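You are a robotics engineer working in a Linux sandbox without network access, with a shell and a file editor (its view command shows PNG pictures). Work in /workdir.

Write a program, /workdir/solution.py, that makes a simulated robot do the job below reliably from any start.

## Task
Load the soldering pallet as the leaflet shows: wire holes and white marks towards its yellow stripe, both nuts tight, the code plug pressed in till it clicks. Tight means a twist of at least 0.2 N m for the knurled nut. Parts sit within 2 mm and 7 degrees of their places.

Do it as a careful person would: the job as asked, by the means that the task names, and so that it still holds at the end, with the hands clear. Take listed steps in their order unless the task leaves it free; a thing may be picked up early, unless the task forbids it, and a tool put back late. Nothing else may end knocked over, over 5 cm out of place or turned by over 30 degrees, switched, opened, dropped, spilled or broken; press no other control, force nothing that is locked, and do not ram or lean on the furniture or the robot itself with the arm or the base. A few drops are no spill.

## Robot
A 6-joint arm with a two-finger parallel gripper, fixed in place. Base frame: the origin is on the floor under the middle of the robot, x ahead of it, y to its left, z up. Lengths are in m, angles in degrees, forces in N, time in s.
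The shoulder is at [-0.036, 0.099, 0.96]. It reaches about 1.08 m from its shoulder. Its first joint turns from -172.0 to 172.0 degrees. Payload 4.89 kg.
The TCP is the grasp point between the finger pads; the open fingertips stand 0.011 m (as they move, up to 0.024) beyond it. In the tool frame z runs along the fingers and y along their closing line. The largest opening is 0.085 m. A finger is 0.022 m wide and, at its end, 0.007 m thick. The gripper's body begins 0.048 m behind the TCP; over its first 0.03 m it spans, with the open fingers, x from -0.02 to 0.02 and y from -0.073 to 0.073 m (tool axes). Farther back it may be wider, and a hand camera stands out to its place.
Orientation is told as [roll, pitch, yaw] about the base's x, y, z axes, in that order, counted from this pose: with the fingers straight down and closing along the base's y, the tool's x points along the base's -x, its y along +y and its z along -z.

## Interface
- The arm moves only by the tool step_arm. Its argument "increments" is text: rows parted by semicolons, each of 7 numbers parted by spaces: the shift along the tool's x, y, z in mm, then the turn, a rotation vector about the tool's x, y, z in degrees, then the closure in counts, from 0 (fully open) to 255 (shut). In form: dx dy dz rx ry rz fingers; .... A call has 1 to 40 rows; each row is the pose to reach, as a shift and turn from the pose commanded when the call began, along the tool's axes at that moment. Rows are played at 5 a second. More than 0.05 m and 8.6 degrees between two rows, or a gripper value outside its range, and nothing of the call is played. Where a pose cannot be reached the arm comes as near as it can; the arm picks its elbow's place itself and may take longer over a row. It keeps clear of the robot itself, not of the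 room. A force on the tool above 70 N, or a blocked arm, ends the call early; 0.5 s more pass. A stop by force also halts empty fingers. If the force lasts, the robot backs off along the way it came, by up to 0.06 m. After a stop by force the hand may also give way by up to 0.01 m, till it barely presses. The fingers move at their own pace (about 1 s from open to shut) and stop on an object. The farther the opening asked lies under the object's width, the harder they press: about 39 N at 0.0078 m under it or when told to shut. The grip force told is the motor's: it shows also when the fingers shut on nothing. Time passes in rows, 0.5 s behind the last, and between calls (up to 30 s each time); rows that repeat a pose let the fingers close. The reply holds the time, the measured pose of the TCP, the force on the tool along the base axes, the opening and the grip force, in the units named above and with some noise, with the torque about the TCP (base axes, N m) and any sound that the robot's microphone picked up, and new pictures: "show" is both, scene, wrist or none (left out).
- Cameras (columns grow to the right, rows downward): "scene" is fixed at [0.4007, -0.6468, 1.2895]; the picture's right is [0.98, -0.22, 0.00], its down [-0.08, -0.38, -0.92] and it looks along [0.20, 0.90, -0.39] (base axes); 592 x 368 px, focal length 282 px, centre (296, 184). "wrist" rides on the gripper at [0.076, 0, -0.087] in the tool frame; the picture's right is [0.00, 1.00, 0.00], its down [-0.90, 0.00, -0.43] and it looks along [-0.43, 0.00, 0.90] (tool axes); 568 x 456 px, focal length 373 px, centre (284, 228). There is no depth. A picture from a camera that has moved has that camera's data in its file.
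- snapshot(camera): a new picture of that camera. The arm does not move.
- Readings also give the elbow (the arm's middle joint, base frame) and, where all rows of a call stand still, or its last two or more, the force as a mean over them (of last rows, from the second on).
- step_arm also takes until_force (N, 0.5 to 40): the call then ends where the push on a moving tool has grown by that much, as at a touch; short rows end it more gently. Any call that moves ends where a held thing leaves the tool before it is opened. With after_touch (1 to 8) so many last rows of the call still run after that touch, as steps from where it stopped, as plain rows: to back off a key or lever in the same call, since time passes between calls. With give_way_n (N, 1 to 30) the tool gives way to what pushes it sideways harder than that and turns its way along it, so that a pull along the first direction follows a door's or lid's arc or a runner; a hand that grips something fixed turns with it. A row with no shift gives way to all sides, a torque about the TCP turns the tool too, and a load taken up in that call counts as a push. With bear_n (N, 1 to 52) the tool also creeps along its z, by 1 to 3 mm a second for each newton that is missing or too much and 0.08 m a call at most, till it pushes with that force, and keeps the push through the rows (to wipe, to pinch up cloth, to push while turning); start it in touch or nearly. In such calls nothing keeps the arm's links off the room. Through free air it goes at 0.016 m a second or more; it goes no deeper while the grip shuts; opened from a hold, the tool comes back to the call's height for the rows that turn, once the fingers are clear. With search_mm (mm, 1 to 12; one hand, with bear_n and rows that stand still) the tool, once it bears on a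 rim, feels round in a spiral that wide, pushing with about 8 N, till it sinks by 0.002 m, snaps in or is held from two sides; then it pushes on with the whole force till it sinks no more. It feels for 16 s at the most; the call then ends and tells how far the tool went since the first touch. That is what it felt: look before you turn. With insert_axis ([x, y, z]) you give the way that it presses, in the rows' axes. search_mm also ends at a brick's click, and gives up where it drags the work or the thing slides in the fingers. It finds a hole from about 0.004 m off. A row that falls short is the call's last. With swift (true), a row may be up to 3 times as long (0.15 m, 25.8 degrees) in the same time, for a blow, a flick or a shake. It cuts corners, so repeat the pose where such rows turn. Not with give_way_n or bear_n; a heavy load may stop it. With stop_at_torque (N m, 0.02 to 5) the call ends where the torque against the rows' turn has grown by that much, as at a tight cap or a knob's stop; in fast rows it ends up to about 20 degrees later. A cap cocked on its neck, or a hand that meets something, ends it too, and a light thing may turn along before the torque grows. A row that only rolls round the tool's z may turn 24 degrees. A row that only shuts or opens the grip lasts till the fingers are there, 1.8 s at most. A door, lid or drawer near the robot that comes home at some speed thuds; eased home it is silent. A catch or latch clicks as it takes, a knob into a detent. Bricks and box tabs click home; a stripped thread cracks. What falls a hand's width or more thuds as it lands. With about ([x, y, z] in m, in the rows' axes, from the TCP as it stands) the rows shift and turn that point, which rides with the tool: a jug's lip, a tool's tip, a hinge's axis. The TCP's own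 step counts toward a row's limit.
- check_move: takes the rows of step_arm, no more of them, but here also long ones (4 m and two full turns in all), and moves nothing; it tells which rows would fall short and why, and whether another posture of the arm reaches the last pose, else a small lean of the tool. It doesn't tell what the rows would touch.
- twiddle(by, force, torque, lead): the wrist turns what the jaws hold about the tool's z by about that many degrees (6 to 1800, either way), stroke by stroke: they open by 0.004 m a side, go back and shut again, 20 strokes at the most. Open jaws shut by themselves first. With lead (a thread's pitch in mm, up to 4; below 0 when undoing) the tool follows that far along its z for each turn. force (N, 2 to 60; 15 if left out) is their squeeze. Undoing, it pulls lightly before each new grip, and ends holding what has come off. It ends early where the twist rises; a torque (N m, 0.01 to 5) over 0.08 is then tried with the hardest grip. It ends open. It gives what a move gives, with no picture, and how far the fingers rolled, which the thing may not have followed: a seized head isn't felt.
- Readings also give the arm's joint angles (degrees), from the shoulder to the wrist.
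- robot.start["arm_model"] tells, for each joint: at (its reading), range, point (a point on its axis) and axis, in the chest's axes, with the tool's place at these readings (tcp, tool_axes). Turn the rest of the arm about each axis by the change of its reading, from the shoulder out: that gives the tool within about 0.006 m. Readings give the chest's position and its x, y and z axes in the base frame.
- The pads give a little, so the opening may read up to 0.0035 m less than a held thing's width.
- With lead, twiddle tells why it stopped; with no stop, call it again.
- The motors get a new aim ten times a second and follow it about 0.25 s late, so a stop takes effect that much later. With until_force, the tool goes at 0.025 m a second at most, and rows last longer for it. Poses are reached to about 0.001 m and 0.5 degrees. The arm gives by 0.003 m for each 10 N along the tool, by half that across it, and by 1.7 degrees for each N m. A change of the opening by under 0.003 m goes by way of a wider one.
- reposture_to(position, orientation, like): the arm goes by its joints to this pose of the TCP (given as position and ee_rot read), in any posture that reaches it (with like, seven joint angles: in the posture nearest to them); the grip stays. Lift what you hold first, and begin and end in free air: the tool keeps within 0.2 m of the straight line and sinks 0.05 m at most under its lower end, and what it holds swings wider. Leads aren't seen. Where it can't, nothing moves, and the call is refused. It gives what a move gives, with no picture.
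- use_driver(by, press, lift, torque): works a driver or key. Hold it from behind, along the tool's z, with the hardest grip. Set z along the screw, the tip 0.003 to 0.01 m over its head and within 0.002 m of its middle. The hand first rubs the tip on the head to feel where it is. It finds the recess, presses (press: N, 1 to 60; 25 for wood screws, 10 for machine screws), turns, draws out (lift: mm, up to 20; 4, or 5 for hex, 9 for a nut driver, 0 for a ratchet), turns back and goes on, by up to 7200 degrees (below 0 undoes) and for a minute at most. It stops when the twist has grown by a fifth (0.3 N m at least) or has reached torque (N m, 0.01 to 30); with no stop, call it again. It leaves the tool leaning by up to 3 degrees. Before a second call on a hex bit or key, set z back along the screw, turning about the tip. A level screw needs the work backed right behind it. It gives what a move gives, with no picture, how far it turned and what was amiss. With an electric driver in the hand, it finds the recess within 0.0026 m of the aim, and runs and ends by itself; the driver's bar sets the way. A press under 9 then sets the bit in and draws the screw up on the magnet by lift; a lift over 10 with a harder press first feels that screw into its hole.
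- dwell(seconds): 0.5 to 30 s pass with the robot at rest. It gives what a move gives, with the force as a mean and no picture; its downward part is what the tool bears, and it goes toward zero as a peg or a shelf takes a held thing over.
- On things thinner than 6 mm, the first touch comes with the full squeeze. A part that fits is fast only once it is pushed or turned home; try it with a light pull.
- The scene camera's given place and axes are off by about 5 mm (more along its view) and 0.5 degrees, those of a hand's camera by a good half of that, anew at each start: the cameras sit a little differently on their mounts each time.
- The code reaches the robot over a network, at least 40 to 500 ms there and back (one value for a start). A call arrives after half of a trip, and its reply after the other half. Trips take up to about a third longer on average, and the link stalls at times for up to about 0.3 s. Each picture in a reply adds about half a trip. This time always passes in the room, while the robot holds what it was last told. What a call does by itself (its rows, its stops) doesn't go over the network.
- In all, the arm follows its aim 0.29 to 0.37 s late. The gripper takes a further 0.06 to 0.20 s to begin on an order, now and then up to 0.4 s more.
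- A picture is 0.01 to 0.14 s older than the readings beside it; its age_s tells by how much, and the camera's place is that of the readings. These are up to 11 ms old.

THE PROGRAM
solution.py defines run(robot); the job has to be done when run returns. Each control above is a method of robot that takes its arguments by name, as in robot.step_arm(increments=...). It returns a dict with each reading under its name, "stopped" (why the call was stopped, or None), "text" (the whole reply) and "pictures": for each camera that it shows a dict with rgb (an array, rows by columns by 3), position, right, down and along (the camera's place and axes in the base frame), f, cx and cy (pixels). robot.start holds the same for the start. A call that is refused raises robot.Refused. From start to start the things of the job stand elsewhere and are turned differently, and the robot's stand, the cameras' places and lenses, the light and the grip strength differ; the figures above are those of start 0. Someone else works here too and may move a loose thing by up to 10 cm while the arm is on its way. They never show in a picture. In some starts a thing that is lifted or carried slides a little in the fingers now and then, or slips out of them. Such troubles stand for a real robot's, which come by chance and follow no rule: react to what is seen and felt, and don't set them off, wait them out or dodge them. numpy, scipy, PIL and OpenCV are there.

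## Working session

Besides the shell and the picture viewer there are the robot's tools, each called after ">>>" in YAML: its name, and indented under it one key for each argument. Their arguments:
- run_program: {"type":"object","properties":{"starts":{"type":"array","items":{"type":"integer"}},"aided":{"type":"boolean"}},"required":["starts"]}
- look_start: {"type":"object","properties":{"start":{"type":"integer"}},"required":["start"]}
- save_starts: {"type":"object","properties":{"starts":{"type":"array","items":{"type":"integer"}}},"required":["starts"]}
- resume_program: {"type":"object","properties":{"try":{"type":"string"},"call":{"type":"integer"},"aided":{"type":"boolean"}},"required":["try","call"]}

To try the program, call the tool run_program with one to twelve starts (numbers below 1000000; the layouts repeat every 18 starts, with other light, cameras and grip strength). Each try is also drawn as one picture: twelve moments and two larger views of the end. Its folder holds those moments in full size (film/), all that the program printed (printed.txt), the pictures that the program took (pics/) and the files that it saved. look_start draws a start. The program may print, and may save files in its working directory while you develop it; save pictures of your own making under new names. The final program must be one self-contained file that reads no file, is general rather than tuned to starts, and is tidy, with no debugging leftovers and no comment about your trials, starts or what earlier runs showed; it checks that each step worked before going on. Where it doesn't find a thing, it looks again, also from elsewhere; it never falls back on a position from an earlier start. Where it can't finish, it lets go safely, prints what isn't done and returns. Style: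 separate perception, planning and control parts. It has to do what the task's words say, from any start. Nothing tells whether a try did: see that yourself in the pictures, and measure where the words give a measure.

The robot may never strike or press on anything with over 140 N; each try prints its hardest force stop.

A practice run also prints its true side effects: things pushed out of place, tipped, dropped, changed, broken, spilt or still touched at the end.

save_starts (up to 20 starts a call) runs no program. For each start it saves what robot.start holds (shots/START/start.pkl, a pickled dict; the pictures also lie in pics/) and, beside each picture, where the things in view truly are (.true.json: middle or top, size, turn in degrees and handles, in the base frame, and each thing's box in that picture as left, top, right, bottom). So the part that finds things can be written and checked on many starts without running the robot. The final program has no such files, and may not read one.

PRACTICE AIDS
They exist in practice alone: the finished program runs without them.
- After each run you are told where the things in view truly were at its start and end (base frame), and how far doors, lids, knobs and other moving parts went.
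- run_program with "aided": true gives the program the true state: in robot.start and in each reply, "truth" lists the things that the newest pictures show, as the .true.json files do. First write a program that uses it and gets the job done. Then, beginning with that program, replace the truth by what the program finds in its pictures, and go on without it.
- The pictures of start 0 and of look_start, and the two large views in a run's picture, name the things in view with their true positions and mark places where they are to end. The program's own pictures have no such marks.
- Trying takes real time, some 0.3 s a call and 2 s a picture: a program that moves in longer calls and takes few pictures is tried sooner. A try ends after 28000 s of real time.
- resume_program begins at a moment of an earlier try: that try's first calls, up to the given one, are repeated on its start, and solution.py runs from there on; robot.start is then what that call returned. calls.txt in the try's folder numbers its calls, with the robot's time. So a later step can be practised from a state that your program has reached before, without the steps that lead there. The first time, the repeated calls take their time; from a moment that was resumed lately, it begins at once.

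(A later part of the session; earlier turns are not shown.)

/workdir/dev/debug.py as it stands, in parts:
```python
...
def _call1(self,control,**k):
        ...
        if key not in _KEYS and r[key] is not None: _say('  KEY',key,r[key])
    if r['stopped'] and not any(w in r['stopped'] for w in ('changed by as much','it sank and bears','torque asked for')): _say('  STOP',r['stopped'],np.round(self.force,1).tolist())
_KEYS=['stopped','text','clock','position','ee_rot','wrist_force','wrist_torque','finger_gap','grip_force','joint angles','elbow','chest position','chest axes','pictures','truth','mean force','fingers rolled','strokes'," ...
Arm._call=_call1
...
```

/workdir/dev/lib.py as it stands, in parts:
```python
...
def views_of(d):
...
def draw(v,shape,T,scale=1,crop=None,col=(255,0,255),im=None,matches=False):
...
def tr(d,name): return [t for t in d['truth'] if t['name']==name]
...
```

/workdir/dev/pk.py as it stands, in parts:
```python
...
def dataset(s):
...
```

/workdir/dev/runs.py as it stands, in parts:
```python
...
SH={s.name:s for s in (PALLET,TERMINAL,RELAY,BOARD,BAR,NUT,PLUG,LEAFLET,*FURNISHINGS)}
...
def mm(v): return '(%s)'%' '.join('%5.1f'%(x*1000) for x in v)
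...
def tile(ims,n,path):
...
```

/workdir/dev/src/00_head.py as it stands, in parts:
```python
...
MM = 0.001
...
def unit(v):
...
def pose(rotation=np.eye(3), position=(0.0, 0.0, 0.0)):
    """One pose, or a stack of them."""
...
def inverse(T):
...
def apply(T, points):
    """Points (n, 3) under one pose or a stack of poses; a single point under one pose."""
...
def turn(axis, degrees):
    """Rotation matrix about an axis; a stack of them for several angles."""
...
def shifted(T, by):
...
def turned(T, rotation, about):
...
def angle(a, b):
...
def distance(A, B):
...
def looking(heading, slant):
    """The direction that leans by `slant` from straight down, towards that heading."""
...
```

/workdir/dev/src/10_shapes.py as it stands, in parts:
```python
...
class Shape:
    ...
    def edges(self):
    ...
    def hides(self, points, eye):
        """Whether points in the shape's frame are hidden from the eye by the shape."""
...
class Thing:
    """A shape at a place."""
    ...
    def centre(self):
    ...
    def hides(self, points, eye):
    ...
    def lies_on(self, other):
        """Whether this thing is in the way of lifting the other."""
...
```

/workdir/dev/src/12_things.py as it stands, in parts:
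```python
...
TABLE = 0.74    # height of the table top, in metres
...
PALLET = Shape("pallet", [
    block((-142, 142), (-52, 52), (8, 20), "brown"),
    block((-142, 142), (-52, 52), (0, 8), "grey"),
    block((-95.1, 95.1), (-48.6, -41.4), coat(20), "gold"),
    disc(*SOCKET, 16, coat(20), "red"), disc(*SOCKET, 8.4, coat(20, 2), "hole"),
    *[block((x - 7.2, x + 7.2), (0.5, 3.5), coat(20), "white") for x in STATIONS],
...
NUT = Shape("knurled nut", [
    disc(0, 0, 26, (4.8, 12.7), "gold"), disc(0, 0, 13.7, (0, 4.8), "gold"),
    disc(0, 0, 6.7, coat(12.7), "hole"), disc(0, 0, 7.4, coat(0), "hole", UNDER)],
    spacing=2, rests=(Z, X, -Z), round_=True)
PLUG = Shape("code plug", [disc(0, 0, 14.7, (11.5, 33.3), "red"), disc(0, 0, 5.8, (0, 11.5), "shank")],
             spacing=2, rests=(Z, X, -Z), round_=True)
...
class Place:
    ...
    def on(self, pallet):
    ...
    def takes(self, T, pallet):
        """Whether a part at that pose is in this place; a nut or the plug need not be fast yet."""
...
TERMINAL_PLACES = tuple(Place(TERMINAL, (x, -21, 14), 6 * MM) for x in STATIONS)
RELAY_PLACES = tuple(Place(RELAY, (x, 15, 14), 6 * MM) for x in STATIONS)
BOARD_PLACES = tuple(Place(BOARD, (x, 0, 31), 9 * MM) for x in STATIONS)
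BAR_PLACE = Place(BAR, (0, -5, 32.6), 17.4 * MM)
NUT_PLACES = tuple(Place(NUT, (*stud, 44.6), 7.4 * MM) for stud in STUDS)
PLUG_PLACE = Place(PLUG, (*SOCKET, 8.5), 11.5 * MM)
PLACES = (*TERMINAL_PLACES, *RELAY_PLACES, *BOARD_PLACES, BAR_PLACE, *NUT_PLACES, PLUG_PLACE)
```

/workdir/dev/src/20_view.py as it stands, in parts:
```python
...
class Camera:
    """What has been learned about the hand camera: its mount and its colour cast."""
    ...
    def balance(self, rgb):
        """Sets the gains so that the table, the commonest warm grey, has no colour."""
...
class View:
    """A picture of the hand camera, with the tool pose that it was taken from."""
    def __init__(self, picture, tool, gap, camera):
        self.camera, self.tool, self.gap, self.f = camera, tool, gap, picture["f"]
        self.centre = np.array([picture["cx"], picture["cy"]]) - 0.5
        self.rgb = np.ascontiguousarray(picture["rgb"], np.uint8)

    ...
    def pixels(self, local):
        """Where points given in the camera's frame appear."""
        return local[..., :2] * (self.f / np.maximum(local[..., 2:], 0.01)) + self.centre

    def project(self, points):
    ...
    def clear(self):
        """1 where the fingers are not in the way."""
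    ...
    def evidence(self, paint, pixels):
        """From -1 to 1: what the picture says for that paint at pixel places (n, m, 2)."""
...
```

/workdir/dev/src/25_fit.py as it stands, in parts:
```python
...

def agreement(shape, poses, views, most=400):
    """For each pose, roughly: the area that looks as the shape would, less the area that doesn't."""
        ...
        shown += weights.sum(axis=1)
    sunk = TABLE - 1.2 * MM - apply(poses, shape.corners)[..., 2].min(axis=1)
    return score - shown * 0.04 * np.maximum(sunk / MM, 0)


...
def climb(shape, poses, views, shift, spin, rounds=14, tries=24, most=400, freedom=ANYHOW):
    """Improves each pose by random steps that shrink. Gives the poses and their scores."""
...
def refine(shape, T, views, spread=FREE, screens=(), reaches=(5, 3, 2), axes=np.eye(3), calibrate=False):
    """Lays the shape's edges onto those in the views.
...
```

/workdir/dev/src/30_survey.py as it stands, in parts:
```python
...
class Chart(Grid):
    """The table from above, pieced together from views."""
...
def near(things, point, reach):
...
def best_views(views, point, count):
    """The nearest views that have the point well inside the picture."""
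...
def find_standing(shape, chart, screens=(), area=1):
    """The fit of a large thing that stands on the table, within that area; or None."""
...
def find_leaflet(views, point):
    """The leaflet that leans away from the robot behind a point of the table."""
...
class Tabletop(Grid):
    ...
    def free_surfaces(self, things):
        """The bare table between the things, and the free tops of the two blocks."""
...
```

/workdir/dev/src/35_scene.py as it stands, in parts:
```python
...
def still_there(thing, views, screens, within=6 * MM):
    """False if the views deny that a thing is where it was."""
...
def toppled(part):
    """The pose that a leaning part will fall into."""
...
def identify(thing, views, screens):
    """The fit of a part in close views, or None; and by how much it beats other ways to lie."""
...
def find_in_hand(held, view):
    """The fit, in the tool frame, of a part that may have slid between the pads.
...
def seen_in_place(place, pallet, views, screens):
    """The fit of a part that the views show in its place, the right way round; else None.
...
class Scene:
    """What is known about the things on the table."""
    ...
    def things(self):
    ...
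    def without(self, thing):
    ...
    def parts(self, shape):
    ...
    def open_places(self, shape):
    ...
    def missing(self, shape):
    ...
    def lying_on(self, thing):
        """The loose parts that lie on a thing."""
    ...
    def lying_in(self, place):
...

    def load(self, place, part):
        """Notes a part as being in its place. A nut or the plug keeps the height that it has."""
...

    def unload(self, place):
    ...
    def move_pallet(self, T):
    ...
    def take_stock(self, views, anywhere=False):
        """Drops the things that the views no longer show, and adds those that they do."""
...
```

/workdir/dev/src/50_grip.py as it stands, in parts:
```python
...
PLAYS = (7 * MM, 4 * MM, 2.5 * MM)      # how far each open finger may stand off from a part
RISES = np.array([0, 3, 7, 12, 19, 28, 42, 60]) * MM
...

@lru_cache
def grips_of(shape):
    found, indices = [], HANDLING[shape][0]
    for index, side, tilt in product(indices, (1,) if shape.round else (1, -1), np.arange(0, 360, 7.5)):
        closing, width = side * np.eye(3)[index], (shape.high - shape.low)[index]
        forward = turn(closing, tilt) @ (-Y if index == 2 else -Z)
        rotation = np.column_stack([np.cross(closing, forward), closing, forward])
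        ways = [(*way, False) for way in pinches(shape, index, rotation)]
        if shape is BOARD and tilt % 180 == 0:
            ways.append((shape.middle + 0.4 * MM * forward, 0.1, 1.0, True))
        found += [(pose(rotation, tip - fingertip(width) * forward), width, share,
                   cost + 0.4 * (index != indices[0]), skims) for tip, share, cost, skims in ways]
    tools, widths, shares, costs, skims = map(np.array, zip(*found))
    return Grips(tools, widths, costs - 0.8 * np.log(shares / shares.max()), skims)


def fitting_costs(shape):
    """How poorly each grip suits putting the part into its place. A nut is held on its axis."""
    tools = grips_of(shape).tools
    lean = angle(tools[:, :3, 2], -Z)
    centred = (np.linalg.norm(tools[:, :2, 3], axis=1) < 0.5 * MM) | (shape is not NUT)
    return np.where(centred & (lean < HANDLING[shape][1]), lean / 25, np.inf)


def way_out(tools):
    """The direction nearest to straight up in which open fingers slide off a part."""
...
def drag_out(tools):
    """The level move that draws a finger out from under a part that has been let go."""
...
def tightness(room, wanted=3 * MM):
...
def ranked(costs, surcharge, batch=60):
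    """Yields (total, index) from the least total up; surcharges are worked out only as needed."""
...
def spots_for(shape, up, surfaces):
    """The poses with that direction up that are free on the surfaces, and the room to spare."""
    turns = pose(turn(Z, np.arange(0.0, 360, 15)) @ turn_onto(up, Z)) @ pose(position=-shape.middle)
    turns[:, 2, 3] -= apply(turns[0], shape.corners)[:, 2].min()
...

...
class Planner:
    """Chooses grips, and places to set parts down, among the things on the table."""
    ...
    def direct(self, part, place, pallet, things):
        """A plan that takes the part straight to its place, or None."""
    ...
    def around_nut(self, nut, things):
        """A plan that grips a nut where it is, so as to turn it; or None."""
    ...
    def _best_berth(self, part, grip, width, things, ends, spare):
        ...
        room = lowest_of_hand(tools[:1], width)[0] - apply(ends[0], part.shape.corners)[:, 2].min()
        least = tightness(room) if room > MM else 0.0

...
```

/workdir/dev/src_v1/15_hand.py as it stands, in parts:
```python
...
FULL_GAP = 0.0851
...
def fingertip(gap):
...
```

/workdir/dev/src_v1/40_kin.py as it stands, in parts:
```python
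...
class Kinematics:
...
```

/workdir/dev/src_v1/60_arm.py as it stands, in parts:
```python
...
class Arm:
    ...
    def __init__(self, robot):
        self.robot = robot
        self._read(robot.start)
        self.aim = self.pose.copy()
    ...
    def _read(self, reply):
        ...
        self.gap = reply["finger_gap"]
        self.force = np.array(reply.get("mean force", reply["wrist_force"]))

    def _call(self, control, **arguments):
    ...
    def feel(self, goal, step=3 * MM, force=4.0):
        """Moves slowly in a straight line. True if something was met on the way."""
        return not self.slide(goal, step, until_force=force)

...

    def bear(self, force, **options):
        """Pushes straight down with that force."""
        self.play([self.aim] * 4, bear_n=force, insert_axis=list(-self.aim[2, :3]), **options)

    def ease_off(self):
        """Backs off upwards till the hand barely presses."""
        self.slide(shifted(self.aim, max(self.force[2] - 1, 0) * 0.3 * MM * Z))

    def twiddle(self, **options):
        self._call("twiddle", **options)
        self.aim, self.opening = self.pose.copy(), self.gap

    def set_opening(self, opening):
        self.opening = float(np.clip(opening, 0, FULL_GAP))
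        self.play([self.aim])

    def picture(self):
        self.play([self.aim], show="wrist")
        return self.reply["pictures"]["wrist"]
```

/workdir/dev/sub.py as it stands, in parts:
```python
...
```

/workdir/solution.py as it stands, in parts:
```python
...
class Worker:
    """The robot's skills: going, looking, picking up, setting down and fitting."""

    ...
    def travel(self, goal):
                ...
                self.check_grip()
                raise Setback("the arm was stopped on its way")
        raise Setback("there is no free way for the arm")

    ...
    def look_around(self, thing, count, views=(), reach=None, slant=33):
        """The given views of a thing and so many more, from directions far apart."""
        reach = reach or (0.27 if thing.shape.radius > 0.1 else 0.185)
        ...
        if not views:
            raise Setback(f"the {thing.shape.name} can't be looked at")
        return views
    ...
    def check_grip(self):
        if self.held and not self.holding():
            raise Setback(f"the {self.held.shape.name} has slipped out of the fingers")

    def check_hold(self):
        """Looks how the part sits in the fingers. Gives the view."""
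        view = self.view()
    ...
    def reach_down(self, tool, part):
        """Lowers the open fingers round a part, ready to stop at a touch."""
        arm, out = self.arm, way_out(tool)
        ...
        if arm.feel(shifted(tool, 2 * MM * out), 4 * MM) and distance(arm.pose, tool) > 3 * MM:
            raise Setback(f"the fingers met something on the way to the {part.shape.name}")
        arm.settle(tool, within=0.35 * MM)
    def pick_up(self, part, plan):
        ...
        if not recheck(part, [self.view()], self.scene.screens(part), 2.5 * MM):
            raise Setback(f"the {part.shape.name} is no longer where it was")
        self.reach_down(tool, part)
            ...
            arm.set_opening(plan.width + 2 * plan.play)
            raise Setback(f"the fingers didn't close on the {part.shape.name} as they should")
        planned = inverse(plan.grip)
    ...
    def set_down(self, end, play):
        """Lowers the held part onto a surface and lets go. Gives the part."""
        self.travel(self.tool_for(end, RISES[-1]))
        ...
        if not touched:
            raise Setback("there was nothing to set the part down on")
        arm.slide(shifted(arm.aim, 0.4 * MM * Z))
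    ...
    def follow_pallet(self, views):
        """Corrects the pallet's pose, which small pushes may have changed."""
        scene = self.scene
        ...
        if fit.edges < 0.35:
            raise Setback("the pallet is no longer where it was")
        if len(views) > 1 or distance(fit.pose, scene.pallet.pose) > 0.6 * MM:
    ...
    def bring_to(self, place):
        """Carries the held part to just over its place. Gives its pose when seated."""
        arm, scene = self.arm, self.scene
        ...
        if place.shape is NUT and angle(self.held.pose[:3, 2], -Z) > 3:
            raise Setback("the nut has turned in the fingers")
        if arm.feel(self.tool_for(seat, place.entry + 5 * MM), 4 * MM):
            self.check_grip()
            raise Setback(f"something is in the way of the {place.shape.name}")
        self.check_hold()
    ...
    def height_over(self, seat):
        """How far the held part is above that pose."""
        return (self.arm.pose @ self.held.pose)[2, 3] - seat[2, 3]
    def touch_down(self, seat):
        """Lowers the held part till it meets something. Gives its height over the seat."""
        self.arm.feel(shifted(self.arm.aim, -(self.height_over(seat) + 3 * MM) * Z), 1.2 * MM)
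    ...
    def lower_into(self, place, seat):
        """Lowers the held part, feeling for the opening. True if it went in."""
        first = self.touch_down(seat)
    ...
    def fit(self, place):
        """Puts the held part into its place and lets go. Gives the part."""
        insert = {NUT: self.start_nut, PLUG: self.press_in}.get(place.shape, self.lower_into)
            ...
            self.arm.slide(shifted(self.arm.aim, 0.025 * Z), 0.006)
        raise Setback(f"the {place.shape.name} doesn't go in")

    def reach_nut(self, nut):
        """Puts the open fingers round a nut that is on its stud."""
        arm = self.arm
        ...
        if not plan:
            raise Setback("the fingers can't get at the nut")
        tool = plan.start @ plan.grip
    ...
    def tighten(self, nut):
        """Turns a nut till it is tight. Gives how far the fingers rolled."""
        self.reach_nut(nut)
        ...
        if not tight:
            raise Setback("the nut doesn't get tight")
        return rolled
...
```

```bash
cd /workdir/dev; cat > tmp.py <<'E'
from sub import sub
sub('50_grip.py',"least = tightness(room) if room > MM else 0.0","least = min(tightness(room), 1.5)")
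f='60_arm.py'
sub(f,'''        self.robot = robot
        self._read(robot.start)''','''        self.robot, self.clicks = robot, 0
        self._read(robot.start)''')
sub(f,'''        self.force = np.array(reply.get("mean force", reply["wrist_force"]))
''','''        self.roll = reply["joint angles"][-1]
        self.clicks += any(word in str(reply.get("heard")) for word in ("click", "snap"))
''')
sub(f,'''    def bear(self, force, **options):
        """Pushes straight down with that force."""
        self.play([self.aim] * 4, bear_n=force, insert_axis=list(-self.aim[2, :3]), **options)

    def ease_off(self):
        """Backs off upwards till the hand barely presses."""
        self.slide(shifted(self.aim, max(self.force[2] - 1, 0) * 0.3 * MM * Z))
''','''    def bear(self, force, **options):
        """Pushes straight down with that force."""
        self.play([self.aim] * 4, bear_n=force, insert_axis=list(-self.aim[2, :3]), **options)

    def weigh(self):
        """The upward force on the tool at rest."""
        self.play([self.aim] * 3)
        return self.reply.get("mean force", self.reply["wrist_force"])[2]

    def ease_off(self):
        """Backs off upwards till the hand barely presses."""
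        for _ in range(4):
            push = self.reply["wrist_force"][2]
            if push > 3:
                self.slide(shifted(self.aim, 0.33 * MM * push * Z))
            self.aim = self.pose.copy()
''')
E
python3 tmp.py
cat > src/70_skills.py <<'E'
CRUISE = TABLE + 0.045      # the hand stays above this on its way, in case a thing has been moved
SQUEEZE = 8 * MM            # how far under a part's width the fingers are told to close
PITCH = 1.0 * MM            # of the studs' thread
THREAD_START = 6.0 * MM     # how far over its seat a nut meets the thread
SLACK = 0.7 * MM            # how far over its seat a nut waits till both are on
TIGHT = 0.3                 # the twist that the nuts are tightened to, in N m


class Worker:
    """The robot's skills: going, looking, picking up, setting down and fitting."""

    def __init__(self, robot, scene):
        self.arm, self.scene, self.camera = Arm(robot), scene, Camera()
        self.mover = Mover(Kinematics(robot.start))
        scene_camera = pose(position=robot.start["pictures"]["scene"]["position"])
        self.fixed = [Obstacle(scene_camera, np.full(3, 0.05))]
        self.planner = Planner(self.mover, self.fixed)
        self.held = self.plan = None    # the part in the fingers, in the tool frame, and its plan

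    # ---- Going and looking

    def obstacles(self):
        floor = floor_at(CRUISE if self.scene.leaflets else TABLE + 0.3)
        return obstacles_of(self.scene.things) + self.fixed + [floor]

    def route(self, goal):
        load = apply(self.held.pose, self.held.shape.edges.points[::4]) if self.held else None
        gap = max(self.arm.gap, self.arm.opening)
        return self.mover.route(self.arm.aim, goal, gap, self.obstacles(), load)

    def travel(self, goal):
        for _ in range(3):
            rows = self.route(goal)
            if rows is None:
                break
            if self.arm.play(rows):
                return
            if self.arm.reply["stopped"]:
                self.check_grip()
                raise Setback("the arm was stopped on its way")
        raise Setback("there is no free way for the arm")

    def rise(self):
        """Takes the open hand up, clear of the things."""
        self.arm.slide(shifted(self.arm.aim, RISES[-1] * way_out(self.arm.aim)), 0.012)

    def view(self):
        return View(self.arm.picture(), self.arm.pose, self.arm.gap, self.camera)

    def look(self, target, directions, reach, above=8.0, costs=0.0):
        """A view of the target along the cheapest of the directions that can be had; or None."""
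        self.arm.opening = FULL_GAP
        tools = np.array([self.mover.viewpoints(target, way, reach, above) for way in directions])
        costs = (np.reshape(costs, (-1, 1)) + 0.3 * self.mover.effort(self.arm.aim, tools)
                 + angle(tools[..., :3, 2], -Z)).ravel()
        tools, obstacles = tools.reshape(-1, 4, 4), self.obstacles()

        def blocked(some):
            return np.where(self.mover.room(tools[some], FULL_GAP, obstacles) > 4 * MM, 0, np.inf)

        for _, i in islice(ranked(costs, blocked), 12):
            if self.route(tools[i]) is not None:
                self.travel(tools[i])
                return self.view()
        return None

    def look_around(self, thing, count, views=(), slant=33):
        """The given views of a thing and so many more, from directions far apart."""
        reach = 0.27 if thing.shape.radius > 0.1 else 0.185
        angles = np.array(list(product(np.arange(0, 360, 20), (slant, slant - 18, slant + 12))))
        directions = np.array([looking(*pair) for pair in angles])
        points = apply(thing.pose, thing.shape.bulk.corners)
        screens = near(self.scene.without(thing), thing.centre, reach)
        hidden = np.array([np.mean(np.any([other.hides(points, thing.centre - reach * way)
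                                           for other in screens], axis=0)) for way in directions])
        views = list(views)
        for _ in range(count):
            apart = np.min([np.full(len(directions), 55.0)]
                           + [angle(directions, thing.centre - view.eye) for view in views], axis=0)
            costs = 150 * hidden - 3 * apart + 2 * np.abs(angles[:, 1] - slant)
            view = self.look(thing.centre, directions, reach, costs=costs)
            views += [view] if view else []
        if not views:
            raise Setback(f"the {thing.shape.name} can't be looked at")
        return views

    def follow_pallet(self, views):
        """Corrects the pallet's pose, which small pushes may have changed."""
        scene = self.scene
        screens = scene.screens(scene.pallet) + ([self.carried()] if self.held else [])
        fit = refine(PALLET, scene.pallet.pose, views, NUDGED, screens)
        if fit.edges < 0.35:
            raise Setback("the pallet is no longer where it was")
        if len(views) > 1 or distance(fit.pose, scene.pallet.pose) > 0.6 * MM:
            scene.move_pallet(fit.pose)

    # ---- Holding

    def carried(self):
        """The held part, at its place in the room."""
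        return replace(self.held, pose=self.arm.pose @ self.held.pose)

    def holding(self):
        return self.arm.gap > self.plan.width - SQUEEZE / 2

    def check_grip(self):
        if self.held and not self.holding():
            raise Setback(f"the {self.held.shape.name} has slipped out of the fingers")

    def check_hold(self):
        """Looks how the part sits in the fingers. Gives the view."""
        view = self.view()
        self.check_grip()
        fit = find_in_hand(self.held, view)
        if fit.edges > 0.5:
            self.held.pose = fit.pose
        return view

    def tool_for(self, part_pose, rise=0.0):
        return shifted(part_pose, rise * Z) @ inverse(self.held.pose)

    def reach_down(self, tool, part):
        """Lowers the open fingers round a part, ready to stop at a touch."""
        arm, out = self.arm, way_out(tool)
        arm.settle(shifted(tool, RISES[-1] * out), within=MM)
        if arm.feel(shifted(tool, 2 * MM * out), 4 * MM) and distance(arm.pose, tool) > 3 * MM:
            raise Setback(f"the fingers met something on the way to the {part.shape.name}")
        arm.settle(tool, within=0.35 * MM)

    def grasp(self, part, plan):
        """Closes the fingers on the part that they are round."""
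        arm = self.arm
        if plan.skims:
            arm.set_opening(plan.width + 2 * PLAYS[-1])
            arm.feel(shifted(arm.aim, -5 * MM * way_out(arm.aim)), 1.2 * MM, 2.5)
        arm.set_opening(plan.width - SQUEEZE)
        if not -SQUEEZE / 2 < arm.gap - plan.width < 1.5 * MM:
            arm.set_opening(plan.width + 2 * plan.play)
            raise Setback(f"the fingers didn't close on the {part.shape.name} as they should")
        planned, measured = inverse(plan.grip), inverse(arm.pose) @ plan.start
        self.held = Thing(part.shape, shifted(planned, (measured - planned)[:3, 3] * [1, 0, 1]))
        self.plan = plan
        self.scene.loose.remove(part)

    def lift(self):
        """Lifts the held part clear of the things. One that is stuck is let go."""
        arm, name = self.arm, self.held.shape.name
        start, out = arm.aim, way_out(arm.aim)
        if arm.feel(shifted(start, 0.02 * out), force=7):
            self.check_grip()
            self.let_go(self.plan.play)
            raise Setback(f"the {name} didn't come free")
        arm.slide(shifted(start, RISES[-1] * out), 0.012)
        self.check_grip()

    def pick_up(self, part, plan):
        tool = plan.start @ plan.grip
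        self.arm.opening = plan.width + 2 * plan.play
        try:
            self.travel(shifted(tool, RISES[-1] * way_out(tool)))
            if not still_there(part, [self.view()], self.scene.screens(part), 2.5 * MM):
                raise Setback(f"the {part.shape.name} is no longer where it was")
            self.reach_down(tool, part)
            self.grasp(part, plan)
            self.lift()
        except Setback:
            self.planner.failures.append(tool)
            raise

    def let_go(self, play):
        """Opens the fingers, and notes the part as lying there. Gives the part."""
        part, self.held = self.carried(), None
        self.scene.loose.append(part)
        self.arm.set_opening(self.plan.width + 2 * play)
        return part

    def set_down(self, end, play):
        """Lowers the held part onto a surface and lets go. Gives the part."""
        arm = self.arm
        self.travel(self.tool_for(end, RISES[-1]))
        self.check_hold()
        touched = (arm.feel(self.tool_for(end, 8 * MM))
                   or arm.feel(self.tool_for(end, -8 * MM), 1.2 * MM, 2.5))
        self.check_grip()
        if not touched:
            raise Setback("there was nothing to set the part down on")
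        arm.slide(shifted(arm.aim, 0.4 * MM * Z))
        part = self.let_go(play)
        part.pose = toppled(part)
        if drag_out(arm.aim).any():
            arm.feel(shifted(arm.aim, drag_out(arm.aim) + MM * Z), force=8)
        self.rise()
        return part

    # ---- Fitting

    def bring_to(self, place):
        """Carries the held part to just over its place. Gives its pose when seated."""
        arm, scene = self.arm, self.scene
        twin = inverse(self.plan.pallet) @ self.plan.end
        high = max(place.entry + 0.02, CRUISE + 0.02 - self.plan.end[2, 3])
        self.travel(self.tool_for(scene.pallet.pose @ twin, high))
        self.follow_pallet([self.check_hold()])
        seat = scene.pallet.pose @ twin
        if place.shape is NUT and angle(self.held.pose[:3, 2], -Z) > 3:
            raise Setback("the nut has turned in the fingers")
        if arm.feel(self.tool_for(seat, place.entry + 5 * MM), 4 * MM):
            self.check_grip()
            raise Setback(f"something is in the way of the {place.shape.name}")
        self.check_hold()
        arm.settle(self.tool_for(seat, place.entry + 3 * MM))
        return seat

    def height_over(self, seat):
        """How far the held part is above that pose."""
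        return self.carried().pose[2, 3] - seat[2, 3]

    def touch_down(self, seat, force=4.0):
        """Lowers the held part till it meets something. Gives its height over the seat."""
        depth = self.height_over(seat) + 3 * MM
        self.arm.feel(shifted(self.arm.aim, -depth * Z), 1.2 * MM, force)
        self.check_grip()
        return self.height_over(seat)

    def lower_into(self, place, seat):
        """Lowers the held part, feeling for the opening. True if it went in."""
        enough = max(2 * MM, self.touch_down(seat) - 0.6 * place.entry)
        for _ in range(2):
            if self.height_over(seat) > enough:
                self.arm.bear(10, search_mm=4)
                self.arm.ease_off()
                self.check_grip()
        return self.height_over(seat) < enough + 0.8 * MM

    def start_nut(self, place, seat):
        """Turns the held nut onto its stud. True if it then withstands a light pull."""
        arm, hanging = self.arm, self.arm.weigh()
        self.touch_down(seat, force=3.0)
        angles = np.arange(8.0, min(170 - arm.roll, 321), 8)
        arm.play([turned(arm.aim, turn(-Z, by), self.carried().centre) for by in angles], bear_n=3)
        self.check_grip()
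        arm.slide(shifted(arm.aim, 3 * MM * Z))
        if arm.weigh() > hanging - 1.5:
            return False
        arm.slide(shifted(arm.aim, -2 * MM * Z))
        arm.aim = arm.pose.copy()
        height = THREAD_START - PITCH * angles[-1] / 360
        self.held.pose = inverse(arm.pose) @ shifted(self.carried().pose, (height - self.height_over(seat)) * Z)
        return True

    def press_in(self, place, seat):
        """Presses the held plug into its socket till it clicks. True if it is in the socket."""
        arm, clicks = self.arm, self.arm.clicks
        if self.touch_down(seat) > place.entry - 2 * MM:
            arm.bear(8, search_mm=3)
        for force in (8, 12, 16, 20):
            if arm.clicks == clicks and self.height_over(seat) > -3 * MM:
                arm.bear(force)
        arm.ease_off()
        self.check_grip()
        self.held.fast = arm.clicks > clicks
        return self.held.fast or self.height_over(seat) < place.entry - 3 * MM

    def fit(self, place):
        """Puts the held part into its place and lets go. Gives the part."""
        insert = {NUT: self.start_nut, PLUG: self.press_in}.get(place.shape, self.lower_into)
        for _ in range(2):
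            seat = self.bring_to(place)
            if insert(place, seat):
                part = self.let_go(self.plan.end_play)
                if place.shape is NUT:
                    self.run_down(part, seat)
                self.rise()
                return part
            self.lift()
        raise Setback(f"the {place.shape.name} doesn't go in")

    # ---- Making fast

    def reach_nut(self, nut):
        """Puts the open fingers round a nut that is on its stud."""
        plan = self.planner.around_nut(nut, self.scene.without(nut))
        if not plan:
            raise Setback("the fingers can't get at the nut")
        tool, before = plan.start @ plan.grip, self.scene.pallet.pose
        self.arm.opening = plan.width + 2 * plan.play
        self.travel(shifted(tool, RISES[-1] * Z))
        self.follow_pallet([self.view()])
        self.reach_down(self.scene.pallet.pose @ inverse(before) @ tool, nut)

    def run_down(self, nut, seat):
        """Turns the nut between the fingers down its stud, but leaves it loose.

        Tightened alone, it would lever the bar's other end up off its stud."""
        turns = np.clip((nut.pose[2, 3] - seat[2, 3] - SLACK) / PITCH, 0.1, 5)
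        self.arm.twiddle(by=360 * turns, force=20, lead=PITCH / MM)
        if "nothing" in str(self.arm.reply["stopped"]):
            self.arm.set_opening(0.04)
            raise Setback("the nut has come off its stud")
        nut.pose = shifted(nut.pose, -PITCH * self.arm.reply["fingers rolled"] / 360 * Z)

    def tighten(self, nut):
        """Turns a nut till it is tight. Gives how far the fingers rolled."""
        arm, rolled = self.arm, 0.0
        self.reach_nut(nut)
        for _ in range(4):
            arm.twiddle(by=720, force=30, torque=TIGHT, lead=PITCH / MM)
            rolled += arm.reply["fingers rolled"]
            if arm.reply["stopped"]:
                break
        tight = "torque asked for" in str(arm.reply["stopped"])
        arm.set_opening(0.04)
        self.rise()
        if not tight:
            raise Setback("the nut doesn't get tight")
        return rolled

    def press_home(self, plug, seat):
        """Presses on the plug's top with shut fingers. True if it clicks or is all the way in."""
        arm, clicks = self.arm, self.arm.clicks
        top = apply(seat, PLUG.high[2] * Z)
        tools = pose(turn(Z, np.arange(0.0, 360, 30)) @ turn(X, 180.0), top + fingertip(0) * Z)
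        tool = tools[np.argmin(self.mover.effort(arm.aim, tools))]
        arm.opening = 0.0
        self.travel(shifted(tool, (plug.pose[2, 3] - seat[2, 3] + 0.02) * Z))
        if arm.feel(shifted(tool, -3 * MM * Z), 1.5 * MM):
            for force in (10, 20, 30):
                if arm.clicks == clicks:
                    arm.bear(force)
        home = arm.clicks > clicks or abs(arm.pose[2, 3] - tool[2, 3]) < MM
        arm.ease_off()
        self.rise()
        return home


E
cat > src/80_job.py <<'E'
# ======================================================================================
# The job
# ======================================================================================

# The pallet is inspected after each stage, before the next one covers it.
STAGES = (TERMINAL_PLACES + RELAY_PLACES, BOARD_PLACES, (BAR_PLACE,), NUT_PLACES, (PLUG_PLACE,))
PALLET_VIEWS = ((0, 5), (90, 35), (0, 45), (-90, 35), (180, 15))    # headings and slants


class Job:
    """Goes through the leaflet's steps, and starts a step anew when it goes wrong."""

    def __init__(self, robot):
        self.scene = Scene()
        self.worker = Worker(robot, self.scene)
        self.sweeps = 0
        self.focus = None           # where the hand last worked
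        self.uninspected = set()    # places that were worked at after their last inspection

    # ---- Looking the table over

    def find_pallet(self):
        """Looks from high up till the pallet is seen. Gives the view that shows it."""
        worker, scene = self.worker, self.scene
        for x, y in ((0.6, 0.33), (0.6, 0.5), (0.6, 0.1), (0.5, 0.3), (0.6, -0.15), (0.7, 0.35)):
            view = worker.look(np.array([x, y, TABLE]), [unit([0.35, 0, -1])], 0.52)
            if not view:
                continue
            if not scene.pallet:
                worker.camera.balance(view.rgb)
            fit = find_standing(PALLET, Chart([view], (x - 0.35, y - 0.5), (x + 0.45, y + 0.55)))
            if fit and fit.score > 0.9:
                scene.pallet = scene.pallet or Thing(PALLET, fit.pose)
                scene.move_pallet(fit.pose)
                return view
        raise Setback("the pallet wasn't found")

    def view_pallet(self, angles):
        target, views = self.scene.pallet.pose[:3, 3] + 0.02 * Z, []
        for heading, slant in angles:
            ways = [looking(heading + aside, slant) for aside in (0, 15, -15)]
            views.append(self.worker.look(target, ways, 0.24, costs=[0, 60, 60]))
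        if not any(views):
            raise Setback("the pallet can't be looked at")
        return [view for view in views if view]

    def measure_pallet(self, views):
        """Fits the pallet to views from all sides; that also shows how the camera is mounted."""
        scene, views = self.scene, views + self.view_pallet(PALLET_VIEWS)
        seed = climb(PALLET, scene.pallet.pose[None], views, 3 * MM, 5, freedom=LEVEL)[0][0]
        scene.move_pallet(refine(PALLET, seed, views, STANDING, scene.screens(scene.pallet),
                                 reaches=(12, 8, 5, 3, 2), calibrate=True).pose)

    def sweep(self, offsets, middle):
        """Views of the table around a point; each sweep looks from other directions."""
        aside, views = (0.0, 0.4, -0.4)[self.sweeps % 3], []
        self.sweeps += 1
        for offset in offsets:
            target = np.r_[middle[:2] + offset, TABLE]
            ahead = 0.1 if target[0] < self.scene.pallet.pose[0, 3] else 0.33
            ways = unit([[ahead, aside, -1], [ahead + 0.25, aside / 2, -1]])
            views.append(self.worker.look(target, ways, 0.36, above=10, costs=[0, 60]))
        return [view for view in views if view]

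    def sweep_table(self):
        rows = np.linspace(0.27, -0.37, 5) if self.sweeps else np.linspace(0.22, -0.32, 4)
        offsets = [(-0.13, y) for y in rows] + [(0.05, y) for y in rows[::-1]]
        return self.sweep(offsets, self.scene.pallet.pose[:3, 3])

    def sweep_around(self, point):
        return self.sweep([(-0.05, 0.07), (-0.05, -0.07), (0.05, -0.07), (0.05, 0.07)], point)

    def begin(self):
        """Finds the pallet, the leaflets behind it, and the things on the table."""
        arm, scene = self.worker.arm, self.scene
        arm.slide(shifted(arm.aim, max(TABLE + 0.36 - arm.aim[2, 3], 0) * Z), 0.04)
        overview = self.find_pallet()
        self.focus = middle = scene.pallet.pose[:3, 3]
        scene.leaflets = [find_leaflet([overview], middle)]
        views = self.sweep_table()
        self.measure_pallet(views + [overview])
        scene.leaflets = [find_leaflet(views + [overview], middle - y * Y) for y in (0, 0.5)]
        scene.take_stock(views)
        if any(scene.missing(shape) for shape in SIGNS):
            scene.take_stock(views + self.sweep_table(), anywhere=True)

    def examine(self, part):
        """Measures a part from close by."""
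        worker, scene = self.worker, self.scene
        self.focus = part.centre
        views = worker.look_around(part, 3)
        fit, lead = identify(part, views, scene.screens(part))
        for _ in range(3):
            if not fit or lead > 0.1:
                break
            part.pose = fit.pose
            views = worker.look_around(part, 1, views, slant=45)
            fit, lead = identify(part, views, scene.screens(part))
        if not fit:
            scene.discard(part)
            raise Setback(f"the {part.shape.name} is not where it was thought to be")
        part.pose, part.merit = fit.pose, fit.merit

    def inspect(self, places):
        """Looks at the pallet from three sides. Parts that don't sit right count as loose again."""
        scene, views = self.scene, self.view_pallet(PALLET_VIEWS[1:4])
        self.worker.follow_pallet(views)
        for place in places:
            part = scene.loaded[place]
            fit = seen_in_place(place, scene.pallet, views, scene.screens(part))
            scene.unload(place)
            if fit:
                part.pose = fit.pose
                scene.load(place, part)
            self.uninspected.discard(place)

    # ---- Loading

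    def next_part(self, place):
        """A loose part for the place: one that lies there already, else the least covered."""
        scene = self.scene
        for _ in range(3):
            if scene.parts(place.shape):
                there = scene.lying_in(place)
                return min(scene.parts(place.shape), key=lambda part: (
                    part not in there, len(scene.lying_on(part)), -part.merit))
            scene.take_stock(self.sweep_table(), anywhere=True)
            scene.decoys.clear()
        raise Setback(f"no {place.shape.name} was found")

    def plan_aside(self, part):
        others = self.scene.without(part)
        return self.worker.planner.aside(part, others, self.scene.table.free_surfaces(others))

    def move_aside(self, part, plan):
        if not plan:
            raise Setback(f"the fingers can't get at the {part.shape.name}")
        self.worker.pick_up(part, plan)
        part = self.worker.set_down(plan.end, plan.end_play)
        self.focus = part.centre
        return part

    def load(self, place):
        """Brings a part into its place, setting it down between if it lies awkwardly."""
        worker, scene = self.worker, self.scene
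        part = self.next_part(place)
        for moves in range(6):
            self.examine(part)
            for some in scene.open_places(part.shape):
                if some.takes(part.pose, scene.pallet):
                    return scene.load(some, part)
            in_the_way = [other for other in scene.lying_on(part) + scene.lying_in(place)
                          if other is not part]
            if in_the_way:
                self.examine(in_the_way[0])
                self.move_aside(in_the_way[0], self.plan_aside(in_the_way[0]))
                continue
            plan = worker.planner.direct(part, place, scene.pallet, scene.without(part))
            if not plan or plan.cost > 3.0 + moves and not plan.skims:
                plan = self.plan_aside(part) or plan
            if not plan or plan.pallet is None:
                part = self.move_aside(part, plan)
                continue
            worker.pick_up(part, plan)
            self.focus = place.on(scene.pallet)[:3, 3]
            self.uninspected.add(place)
            part = worker.fit(place)
            if part.fast or seen_in_place(place, scene.pallet, [worker.view()], scene.screens(part)):
                return scene.load(place, part)
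        raise Setback(f"the {place.shape.name} can't be brought into its place")

    def tighten_nuts(self):
        """Tightens the nuts by turns, so that the bar stays level, till one no longer gives."""
        worker, scene = self.worker, self.scene
        self.uninspected.update(NUT_PLACES)
        for place in NUT_PLACES:
            if scene.height_over(place) > 2.5 * MM:
                worker.reach_nut(scene.loaded[place])
                worker.run_down(scene.loaded[place], place.on(scene.pallet))
                worker.rise()
        for count, place in enumerate(NUT_PLACES[::-1] * 3):
            nut = scene.loaded[place]
            self.focus = nut.centre
            rolled = worker.tighten(nut)
            nut.pose = place.on(scene.pallet)
            if count > 1 and rolled < 90:
                for done in NUT_PLACES:
                    scene.loaded[done].fast = True
                return
        raise Setback("the nuts keep giving")

    def press_plug(self):
        """Presses a plug home that stands in its socket and has not clicked yet."""
        plug = self.scene.loaded[PLUG_PLACE]
        self.uninspected.add(PLUG_PLACE)
        self.focus = plug.centre
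        plug.fast = self.worker.press_home(plug, PLUG_PLACE.on(self.scene.pallet))
        if not plug.fast:
            raise Setback("the plug doesn't click")

    # ---- Going on after a setback

    def free_hand(self):
        """Takes the hand up, and sets down what it holds."""
        worker, scene = self.worker, self.scene
        if worker.held and not worker.holding():
            self.focus, worker.held = worker.arm.pose[:3, 3], None
        if not worker.held:
            return worker.rise()
        worker.lift()
        part, grip, plan = worker.carried(), inverse(worker.held.pose), worker.plan
        up = min(part.shape.rests, key=lambda up: angle(up, -grip[:3, 2]))
        berth = worker.planner.berth(part, grip, plan.width, up, scene.things,
                                     scene.table.free_surfaces(scene.things))
        self.focus = worker.set_down(*(berth or (plan.start, plan.play))).centre

    def recover(self):
        """Frees the hand, and looks what has changed."""
        scene = self.scene
        self.free_hand()
        if scene.table:
            views = self.view_pallet(PALLET_VIEWS[:1])
            if not still_there(scene.pallet, views, scene.screens(scene.pallet), 2 * MM):
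                self.measure_pallet([self.find_pallet()])
            scene.take_stock(self.sweep_around(self.focus), anywhere=True)
            self.uninspected.update(scene.exposed_near(self.focus))

    def next_step(self):
        """The first step that is still to be done, or None."""
        loaded = self.scene.loaded
        if not self.scene.table:
            return self.begin
        for places in STAGES:
            for place in places:
                if place not in loaded:
                    return partial(self.load, place)
            if self.uninspected.intersection(places):
                return partial(self.inspect, self.uninspected.intersection(places))
            if any(place.shape.round and not loaded[place].fast for place in places):
                return self.tighten_nuts if places is NUT_PLACES else self.press_plug
        return None

    def work(self):
        """Takes step after step, till the job is done or too many have gone wrong in a row."""
        setbacks = 0
        for _ in range(90):
            try:
                if setbacks:
                    self.recover()
                step = self.next_step()
                if not step:
                    return
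                step()
                setbacks = 0
            except Setback as setback:
                print(f"Setback: {setback}.")
                setbacks += 1
                if setbacks > 6:
                    return

    def left_to_do(self):
        loaded = self.scene.loaded
        left = [f"a {place.shape.name} is not in its place" for place in PLACES if place not in loaded]
        left += ["a nut is not tight" if part.shape is NUT else "the plug has not clicked"
                 for part in loaded.values() if part.shape.round and not part.fast]
        return left

    def run(self):
        try:
            self.work()
        finally:
            for _ in range(2):
                with suppress(Setback):
                    self.free_hand()
                    break
            left = self.left_to_do()
            print(f"Not done: {'; '.join(left)}." if left else "The pallet is loaded.")


def run(robot):
    Job(robot).run()
E
cat > tmp.py <<'E'
from sub import sub
f='35_scene.py'
sub(f,'''    def load(self, place, part):''','''    def exposed_near(self, point):
        """The filled places near a point that no other loaded part covers."""
        return [place for place, part in self.loaded.items()
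                if np.linalg.norm((part.centre - point)[:2]) < part.shape.radius + 0.06
                and not any(other.centre[2] > part.centre[2] and other.lies_on(part)
                            for other in self.loaded.values())]

    def discard(self, part):
        """Drops a part that isn't there. If pictures had suggested it, they won't do so again."""
        self.loose.remove(part)
        self.decoys += [part] if part.merit else []

    def load(self, place, part):''')
E
python3 tmp.py; ./build.sh; cat lint.py; python3 lint.py
```

```text
import ast,builtins,sys,re,symtable
src=open(sys.argv[1] if len(sys.argv)>1 else '/workdir/solution.py').read(); tree=ast.parse(src)
top=symtable.symtable(src,'s','exec'); defined={s.get_name() for s in top.get_symbols() if s.is_assigned() or s.is_imported() or s.is_namespace()}
used=set()
def walk(t):
    for s in t.get_symbols():
        if s.is_referenced() and (s.is_global() or t is top):
            used.add(s.get_name())
            if s.get_name() not in defined and not hasattr(builtins,s.get_name()): print('undefined',s.get_name(),'in',t.get_name())
    for c in t.get_children(): walk(c)
walk(top)
print('unused globals',sorted(n for n in defined-used if not n.startswith('_')))
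attrs={n.attr for n in ast.walk(tree) if isinstance(n,ast.Attribute) and isinstance(n.ctx,ast.Load)}
meths={f.name for c in ast.walk(tree) if isinstance(c,ast.ClassDef) for f in c.body if isinstance(f,ast.FunctionDef)}
stored={n.attr for n in ast.walk(tree) if isinstance(n,ast.Attribute) and isinstance(n.ctx,ast.Store)}|{f.target.id for c in ast.walk(tree) if isinstance(c,ast.ClassDef) for f in c.body if isinstance(f,ast.AnnAssign)}
print('unused methods/attrs',sorted(m for m in (meths|stored)-attrs if not m.startswith('__')))
own={n.attr for n in ast.walk(tree) if isinstance(n,ast.Attribute) and (isinstance(n.value,ast.Name) and n.value.id in('self','arm','scene','worker','plan','place') or isinstance(n.value,ast.Attribute) and n.value.attr in('arm','scene','worker','plan','planner','mover'))}
print('unknown attrs',sorted(own-meths-stored))
print('long lines',sum(len(l)>110 for l in src.split('\n')),'of',src.count('\n'))
unused globals ['FRONT', 'run']
unused methods/attrs []
unknown attrs ['CELL']
long lines 1 of 2513
```

```bash
cd /workdir/dev; export OMP_NUM_THREADS=1 OPENBLAS_NUM_THREADS=1; cat > tmp.py <<'E'
from sub import sub
sub('60_arm.py','''        return not self.slide(goal, step, until_force=force)''','''        return not self.slide(goal, step, until_force=force) and bool(self.reply["stopped"])''')
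E
python3 tmp.py; python3 -m cProfile -o /tmp/prof t_survey.py 24; python3 -c "
import pstats; p=pstats.Stats('/tmp/prof'); p.sort_stats('cumtime').print_stats(32)" | cut -c1-150 | tail -36;  python3 -c "
import pstats; p=pstats.Stats('/tmp/prof'); p.sort_stats('tottime').print_stats(16)" | cut -c1-150 | tail -20
```

```text
24 pallet 3 -1 q1.66; plug carton err 503 -7; bar 1.7; board 1.7 1.7 1.6; nut 1.8 1.8; termi 1.8 1.8 1.8; relay 1.6 1.4 1.3; plug 1.4; x>-246 y<312 4+49s 262

   ncalls  tottime  percall  cumtime  percall filename:lineno(function)
    410/1    0.057    0.000   54.867   54.867 {built-in method builtins.exec}
        1    0.001    0.001   54.867   54.867 t_survey.py:1(<module>)
        1    0.000    0.000   49.460   49.460 <string>:1265(take_stock)
        6    0.001    0.000   42.689    7.115 <string>:1055(find_parts)
       25    0.008    0.000   40.614    1.625 <string>:873(search)
      298    0.369    0.001   28.564    0.096 <string>:707(climb)
     2824    8.561    0.003   28.381    0.010 <string>:660(agreement)
      682    0.483    0.001   19.758    0.029 <string>:803(refine)
       79    0.021    0.000   19.204    0.243 <string>:860(rank)
     7515    0.027    0.000   11.074    0.001 <string>:812(<genexpr>)
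     5473    2.045    0.000   11.047    0.002 <string>:737(match_edges)
    52573    9.000    0.000    9.000    0.000 <string>:615(pixels)
       23    0.001    0.000    8.564    0.372 <string>:983(stand)
        6    0.003    0.000    7.843    1.307 <string>:989(find_standing)
     7308    0.298    0.000    6.224    0.001 <string>:682(unhidden)
   159159    5.337    0.000    5.594    0.000 <string>:44(apply)
    38406    0.406    0.000    5.502    0.000 <string>:640(evidence)
    61984    0.078    0.000    5.045    0.000 <string>:508(lookup)
    21180    0.581    0.000    4.896    0.000 <string>:777(edge_errors)
    27232    1.586    0.000    4.678    0.000 <string>:265(hides)
   540766    3.722    0.000    3.722    0.000 {method 'reduce' of 'numpy.ufunc' objects}
    19924    0.039    0.000    3.285    0.000 <string>:293(hides)
        2    0.000    0.000    3.059    1.530 <string>:1000(find_leaflet)
    61984    2.801    0.000    2.801    0.000 {remap}
       15    0.545    0.036    2.788    0.186 <string>:945(patches)
      682    0.145    0.000    2.314    0.003 <string>:692(coverage)
    41432    1.261    0.000    2.224    0.000 <string>:152(blocks)
    62037    2.167    0.000    2.167    0.000 {built-in method numpy.ascontiguousarray}
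        6    0.003    0.000    2.053    0.342 <string>:1039(likely_places)
   102057    0.572    0.000    1.736    0.000 <string>:39(inverse)



   ncalls  tottime  percall  cumtime  percall filename:lineno(function)
    52573    9.000    0.000    9.000    0.000 <string>:615(pixels)
     2824    8.561    0.003   28.381    0.010 <string>:660(agreement)
   159159    5.337    0.000    5.594    0.000 <string>:44(apply)
   540766    3.722    0.000    3.722    0.000 {method 'reduce' of 'numpy.ufunc' objects}
    61984    2.801    0.000    2.801    0.000 {remap}
    62037    2.167    0.000    2.167    0.000 {built-in method numpy.ascontiguousarray}
     5473    2.045    0.000   11.047    0.002 <string>:737(match_edges)
    27232    1.586    0.000    4.678    0.000 <string>:265(hides)
    41432    1.261    0.000    2.224    0.000 <string>:152(blocks)
      401    0.733    0.002    0.733    0.002 {warpAffine}
      802    0.587    0.001    0.587    0.001 {boxFilter}
    21180    0.581    0.000    4.896    0.000 <string>:777(edge_errors)
   102057    0.572    0.000    1.736    0.000 <string>:39(inverse)
```

```bash
cd /workdir/dev; export OMP_NUM_THREADS=1 OPENBLAS_NUM_THREADS=1; cat > tmp.py <<'E'
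from sub import sub
sub('20_view.py','''        self.camera, self.tool, self.gap, self.f = camera, tool, gap, picture["f"]
        self.centre = np.array([picture["cx"], picture["cy"]]) - 0.5
''','''        self.camera, self.tool, self.gap, self.f = camera, tool, gap, float(picture["f"])
        self.centre = float(picture["cx"]) - 0.5, float(picture["cy"]) - 0.5
''')
sub('20_view.py','''        return local[..., :2] * (self.f / np.maximum(local[..., 2:], 0.01)) + self.centre
''','''        scale = self.f / np.maximum(local[..., 2], 0.01)
        return np.stack([local[..., i] * scale + self.centre[i] for i in (0, 1)], axis=-1)
''')
s=open('src/25_fit.py').read()
a=s.index('def agreement'); b=s.index('    sunk = TABLE - 1.2')
s=s[:a]+'''@lru_cache
def samples(shape, most):
    """Some of a shape's spots for each paint: columns (x, y, z, 1) and planes scaled by area."""
    spots, groups = shape.spots, {}
    kept = np.random.default_rng(0).permutation(len(spots.points))[:most]
    points = np.c_[spots.points, np.ones(len(spots.points))]
    planes = np.c_[spots.normals, -np.sum(spots.normals * spots.points, axis=1)] * spots.areas[:, None]
    for paint in np.unique(spots.paints[kept]):
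        mine = kept[spots.paints[kept] == paint]
        groups[paint] = points[mine].T.astype(np.float32), planes[mine].T.astype(np.float32)
    return groups


def agreement(shape, poses, views, most=400):
    """For each pose, roughly: the area that looks as the shape would, less the area that doesn't."""
    score, shown, backs = np.zeros(len(poses)), np.zeros(len(poses)), inverse(poses)
    for view in views:
        rows = (inverse(view.pose) @ poses)[:, :3].reshape(-1, 4).astype(np.float32)
        eyes = (backs @ view.pose[:, 3]).astype(np.float32)
        for paint, (points, planes) in samples(shape, most).items():
            local = np.swapaxes((rows @ points).reshape(len(poses), 3, -1), 1, 2)
            weights = np.maximum(eyes @ planes, 0) / np.maximum(local[..., 2], 0.05)
            score += np.sum(weights * view.evidence(paint, view.pixels(local)), axis=1)
            shown += weights.sum(axis=1)
'''+s[b:]
open('src/25_fit.py','w').write(s)
E
python3 tmp.py; grep -n "\.centre" src/20_view.py; python3 -m cProfile -o /tmp/prof t_survey.py 24; python3 -c "
import pstats; p=pstats.Stats('/tmp/prof'); p.sort_stats('cumtime').print_stats(24)" | cut -c1-150 | tail -26; python3 t_survey.py 24 28
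```

```text
116:        self.centre = float(picture["cx"]) - 0.5, float(picture["cy"]) - 0.5
130:        return np.stack([local[..., i] * scale + self.centre[i] for i in (0, 1)], axis=-1)
24 pallet 3 -1 q1.66; plug carton err 503 -7; bar 1.7; board 1.7 1.7 1.6; nut 1.8 1.8; termi 1.8 1.8 1.8; relay 1.6 1.4 1.3; plug 1.4; x>-246 y<312 2+30s 210
    410/1    0.048    0.000   33.914   33.914 {built-in method builtins.exec}
        1    0.001    0.001   33.914   33.914 t_survey.py:1(<module>)
        1    0.000    0.000   30.886   30.886 <string>:1272(take_stock)
        6    0.001    0.000   27.505    4.584 <string>:1062(find_parts)
       25    0.008    0.000   25.639    1.026 <string>:880(search)
      682    0.493    0.001   20.484    0.030 <string>:810(refine)
       79    0.023    0.000   19.838    0.251 <string>:867(rank)
     7515    0.028    0.000   11.440    0.002 <string>:819(<genexpr>)
     5473    2.079    0.000   11.412    0.002 <string>:744(match_edges)
     2824    1.726    0.001    7.429    0.003 <string>:674(agreement)
      298    0.248    0.001    7.416    0.025 <string>:714(climb)
     7308    0.309    0.000    6.370    0.001 <string>:689(unhidden)
    21180    0.598    0.000    5.115    0.000 <string>:784(edge_errors)
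    27232    1.626    0.000    4.744    0.000 <string>:265(hides)
        6    0.003    0.000    4.373    0.729 <string>:996(find_standing)
   546396    3.532    0.000    3.532    0.000 {method 'reduce' of 'numpy.ufunc' objects}
    19924    0.042    0.000    3.320    0.000 <string>:293(hides)
    38407    0.316    0.000    3.136    0.000 <string>:641(evidence)
       23    0.001    0.000    3.118    0.136 <string>:990(stand)
    61985    0.060    0.000    2.799    0.000 <string>:508(lookup)
       15    0.511    0.034    2.783    0.186 <string>:952(patches)
    61985    2.659    0.000    2.659    0.000 {remap}
    66891    1.590    0.000    2.582    0.000 <string>:615(pixels)
      682    0.153    0.000    2.397    0.004 <string>:699(coverage)


24 pallet 3 -1 q1.66; plug carton err 503 -7; bar 1.7; board 1.7 1.7 1.6; nut 1.8 1.8; termi 1.8 1.8 1.8; relay 1.6 1.4 1.3; plug 1.4; x>-246 y<312 2+23s 207
28 pallet 1 5 q1.66; bar 1.9; board 1.7 1.7 1.3; nut 1.9 1.4; termi 1.9 1.9 1.9; relay 1.5 1.4(e511 t97) 1.4; plug 1.6; x>-246 y<384 2+21s 228
```

```bash
cd /workdir/dev; export OMP_NUM_THREADS=1 OPENBLAS_NUM_THREADS=1; cat > tmp.py <<'E'
from runs import *
cal=pickle.load(open('/workdir/data/cal.pkl','rb'))
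ims=[]
for s,name in ((24,'plug carton'),(28,'relay')):
    d=dataset(s); cam,V=views_of(d); cam.mount=cal[s][0]; P=cal[s][1][:3,3]
    th=[Thing(SH[n],T) for n,T in pickle.load(open('/workdir/data/world_%d.pkl'%s,'rb'))[0]]
    vs=[V[n] for n in V if n.startswith('surv')]
    for t in d['truth']:
        if name.split()[-1] in t['name'].split(): print(s,t['name'],mm(np.array(t['centre'])-P),t.get('tilt'))
    for t in th:
        if t.shape.name==name:
            print('found',mm(t.centre-P))
            for v in best_views(vs,t.centre,2): ims.append(draw(v,t.shape,t.pose,2,crop=70))
    if s==24:
        c=np.array(tr(d,name)[0]['centre'])
        for v in best_views(vs,c,2): ims.append(draw(v,PLUG,pose(position=c),2,crop=70))
tile(ims,5,'/workdir/view/a.png')
E
python3 tmp.py
```

```text
24 plug carton (-183.0 -359.9   8.0) 0
found (201.3 -34.9   8.0)
28 cube relay (-156.9 142.9  11.0) 0
28 relay board (-158.9  50.9  14.0) 0
28 cube relay ( 99.1  74.9  11.0) 0
28 relay board (-157.9 -29.1  14.0) 0
28 cube relay (-125.9 289.9  11.0) 0
28 relay board (-156.9 -109.1  14.0) 0
found ( 98.6  74.8  11.8)
found (-47.8 -414.7   9.4)
found (-157.4 142.9  11.2)
```

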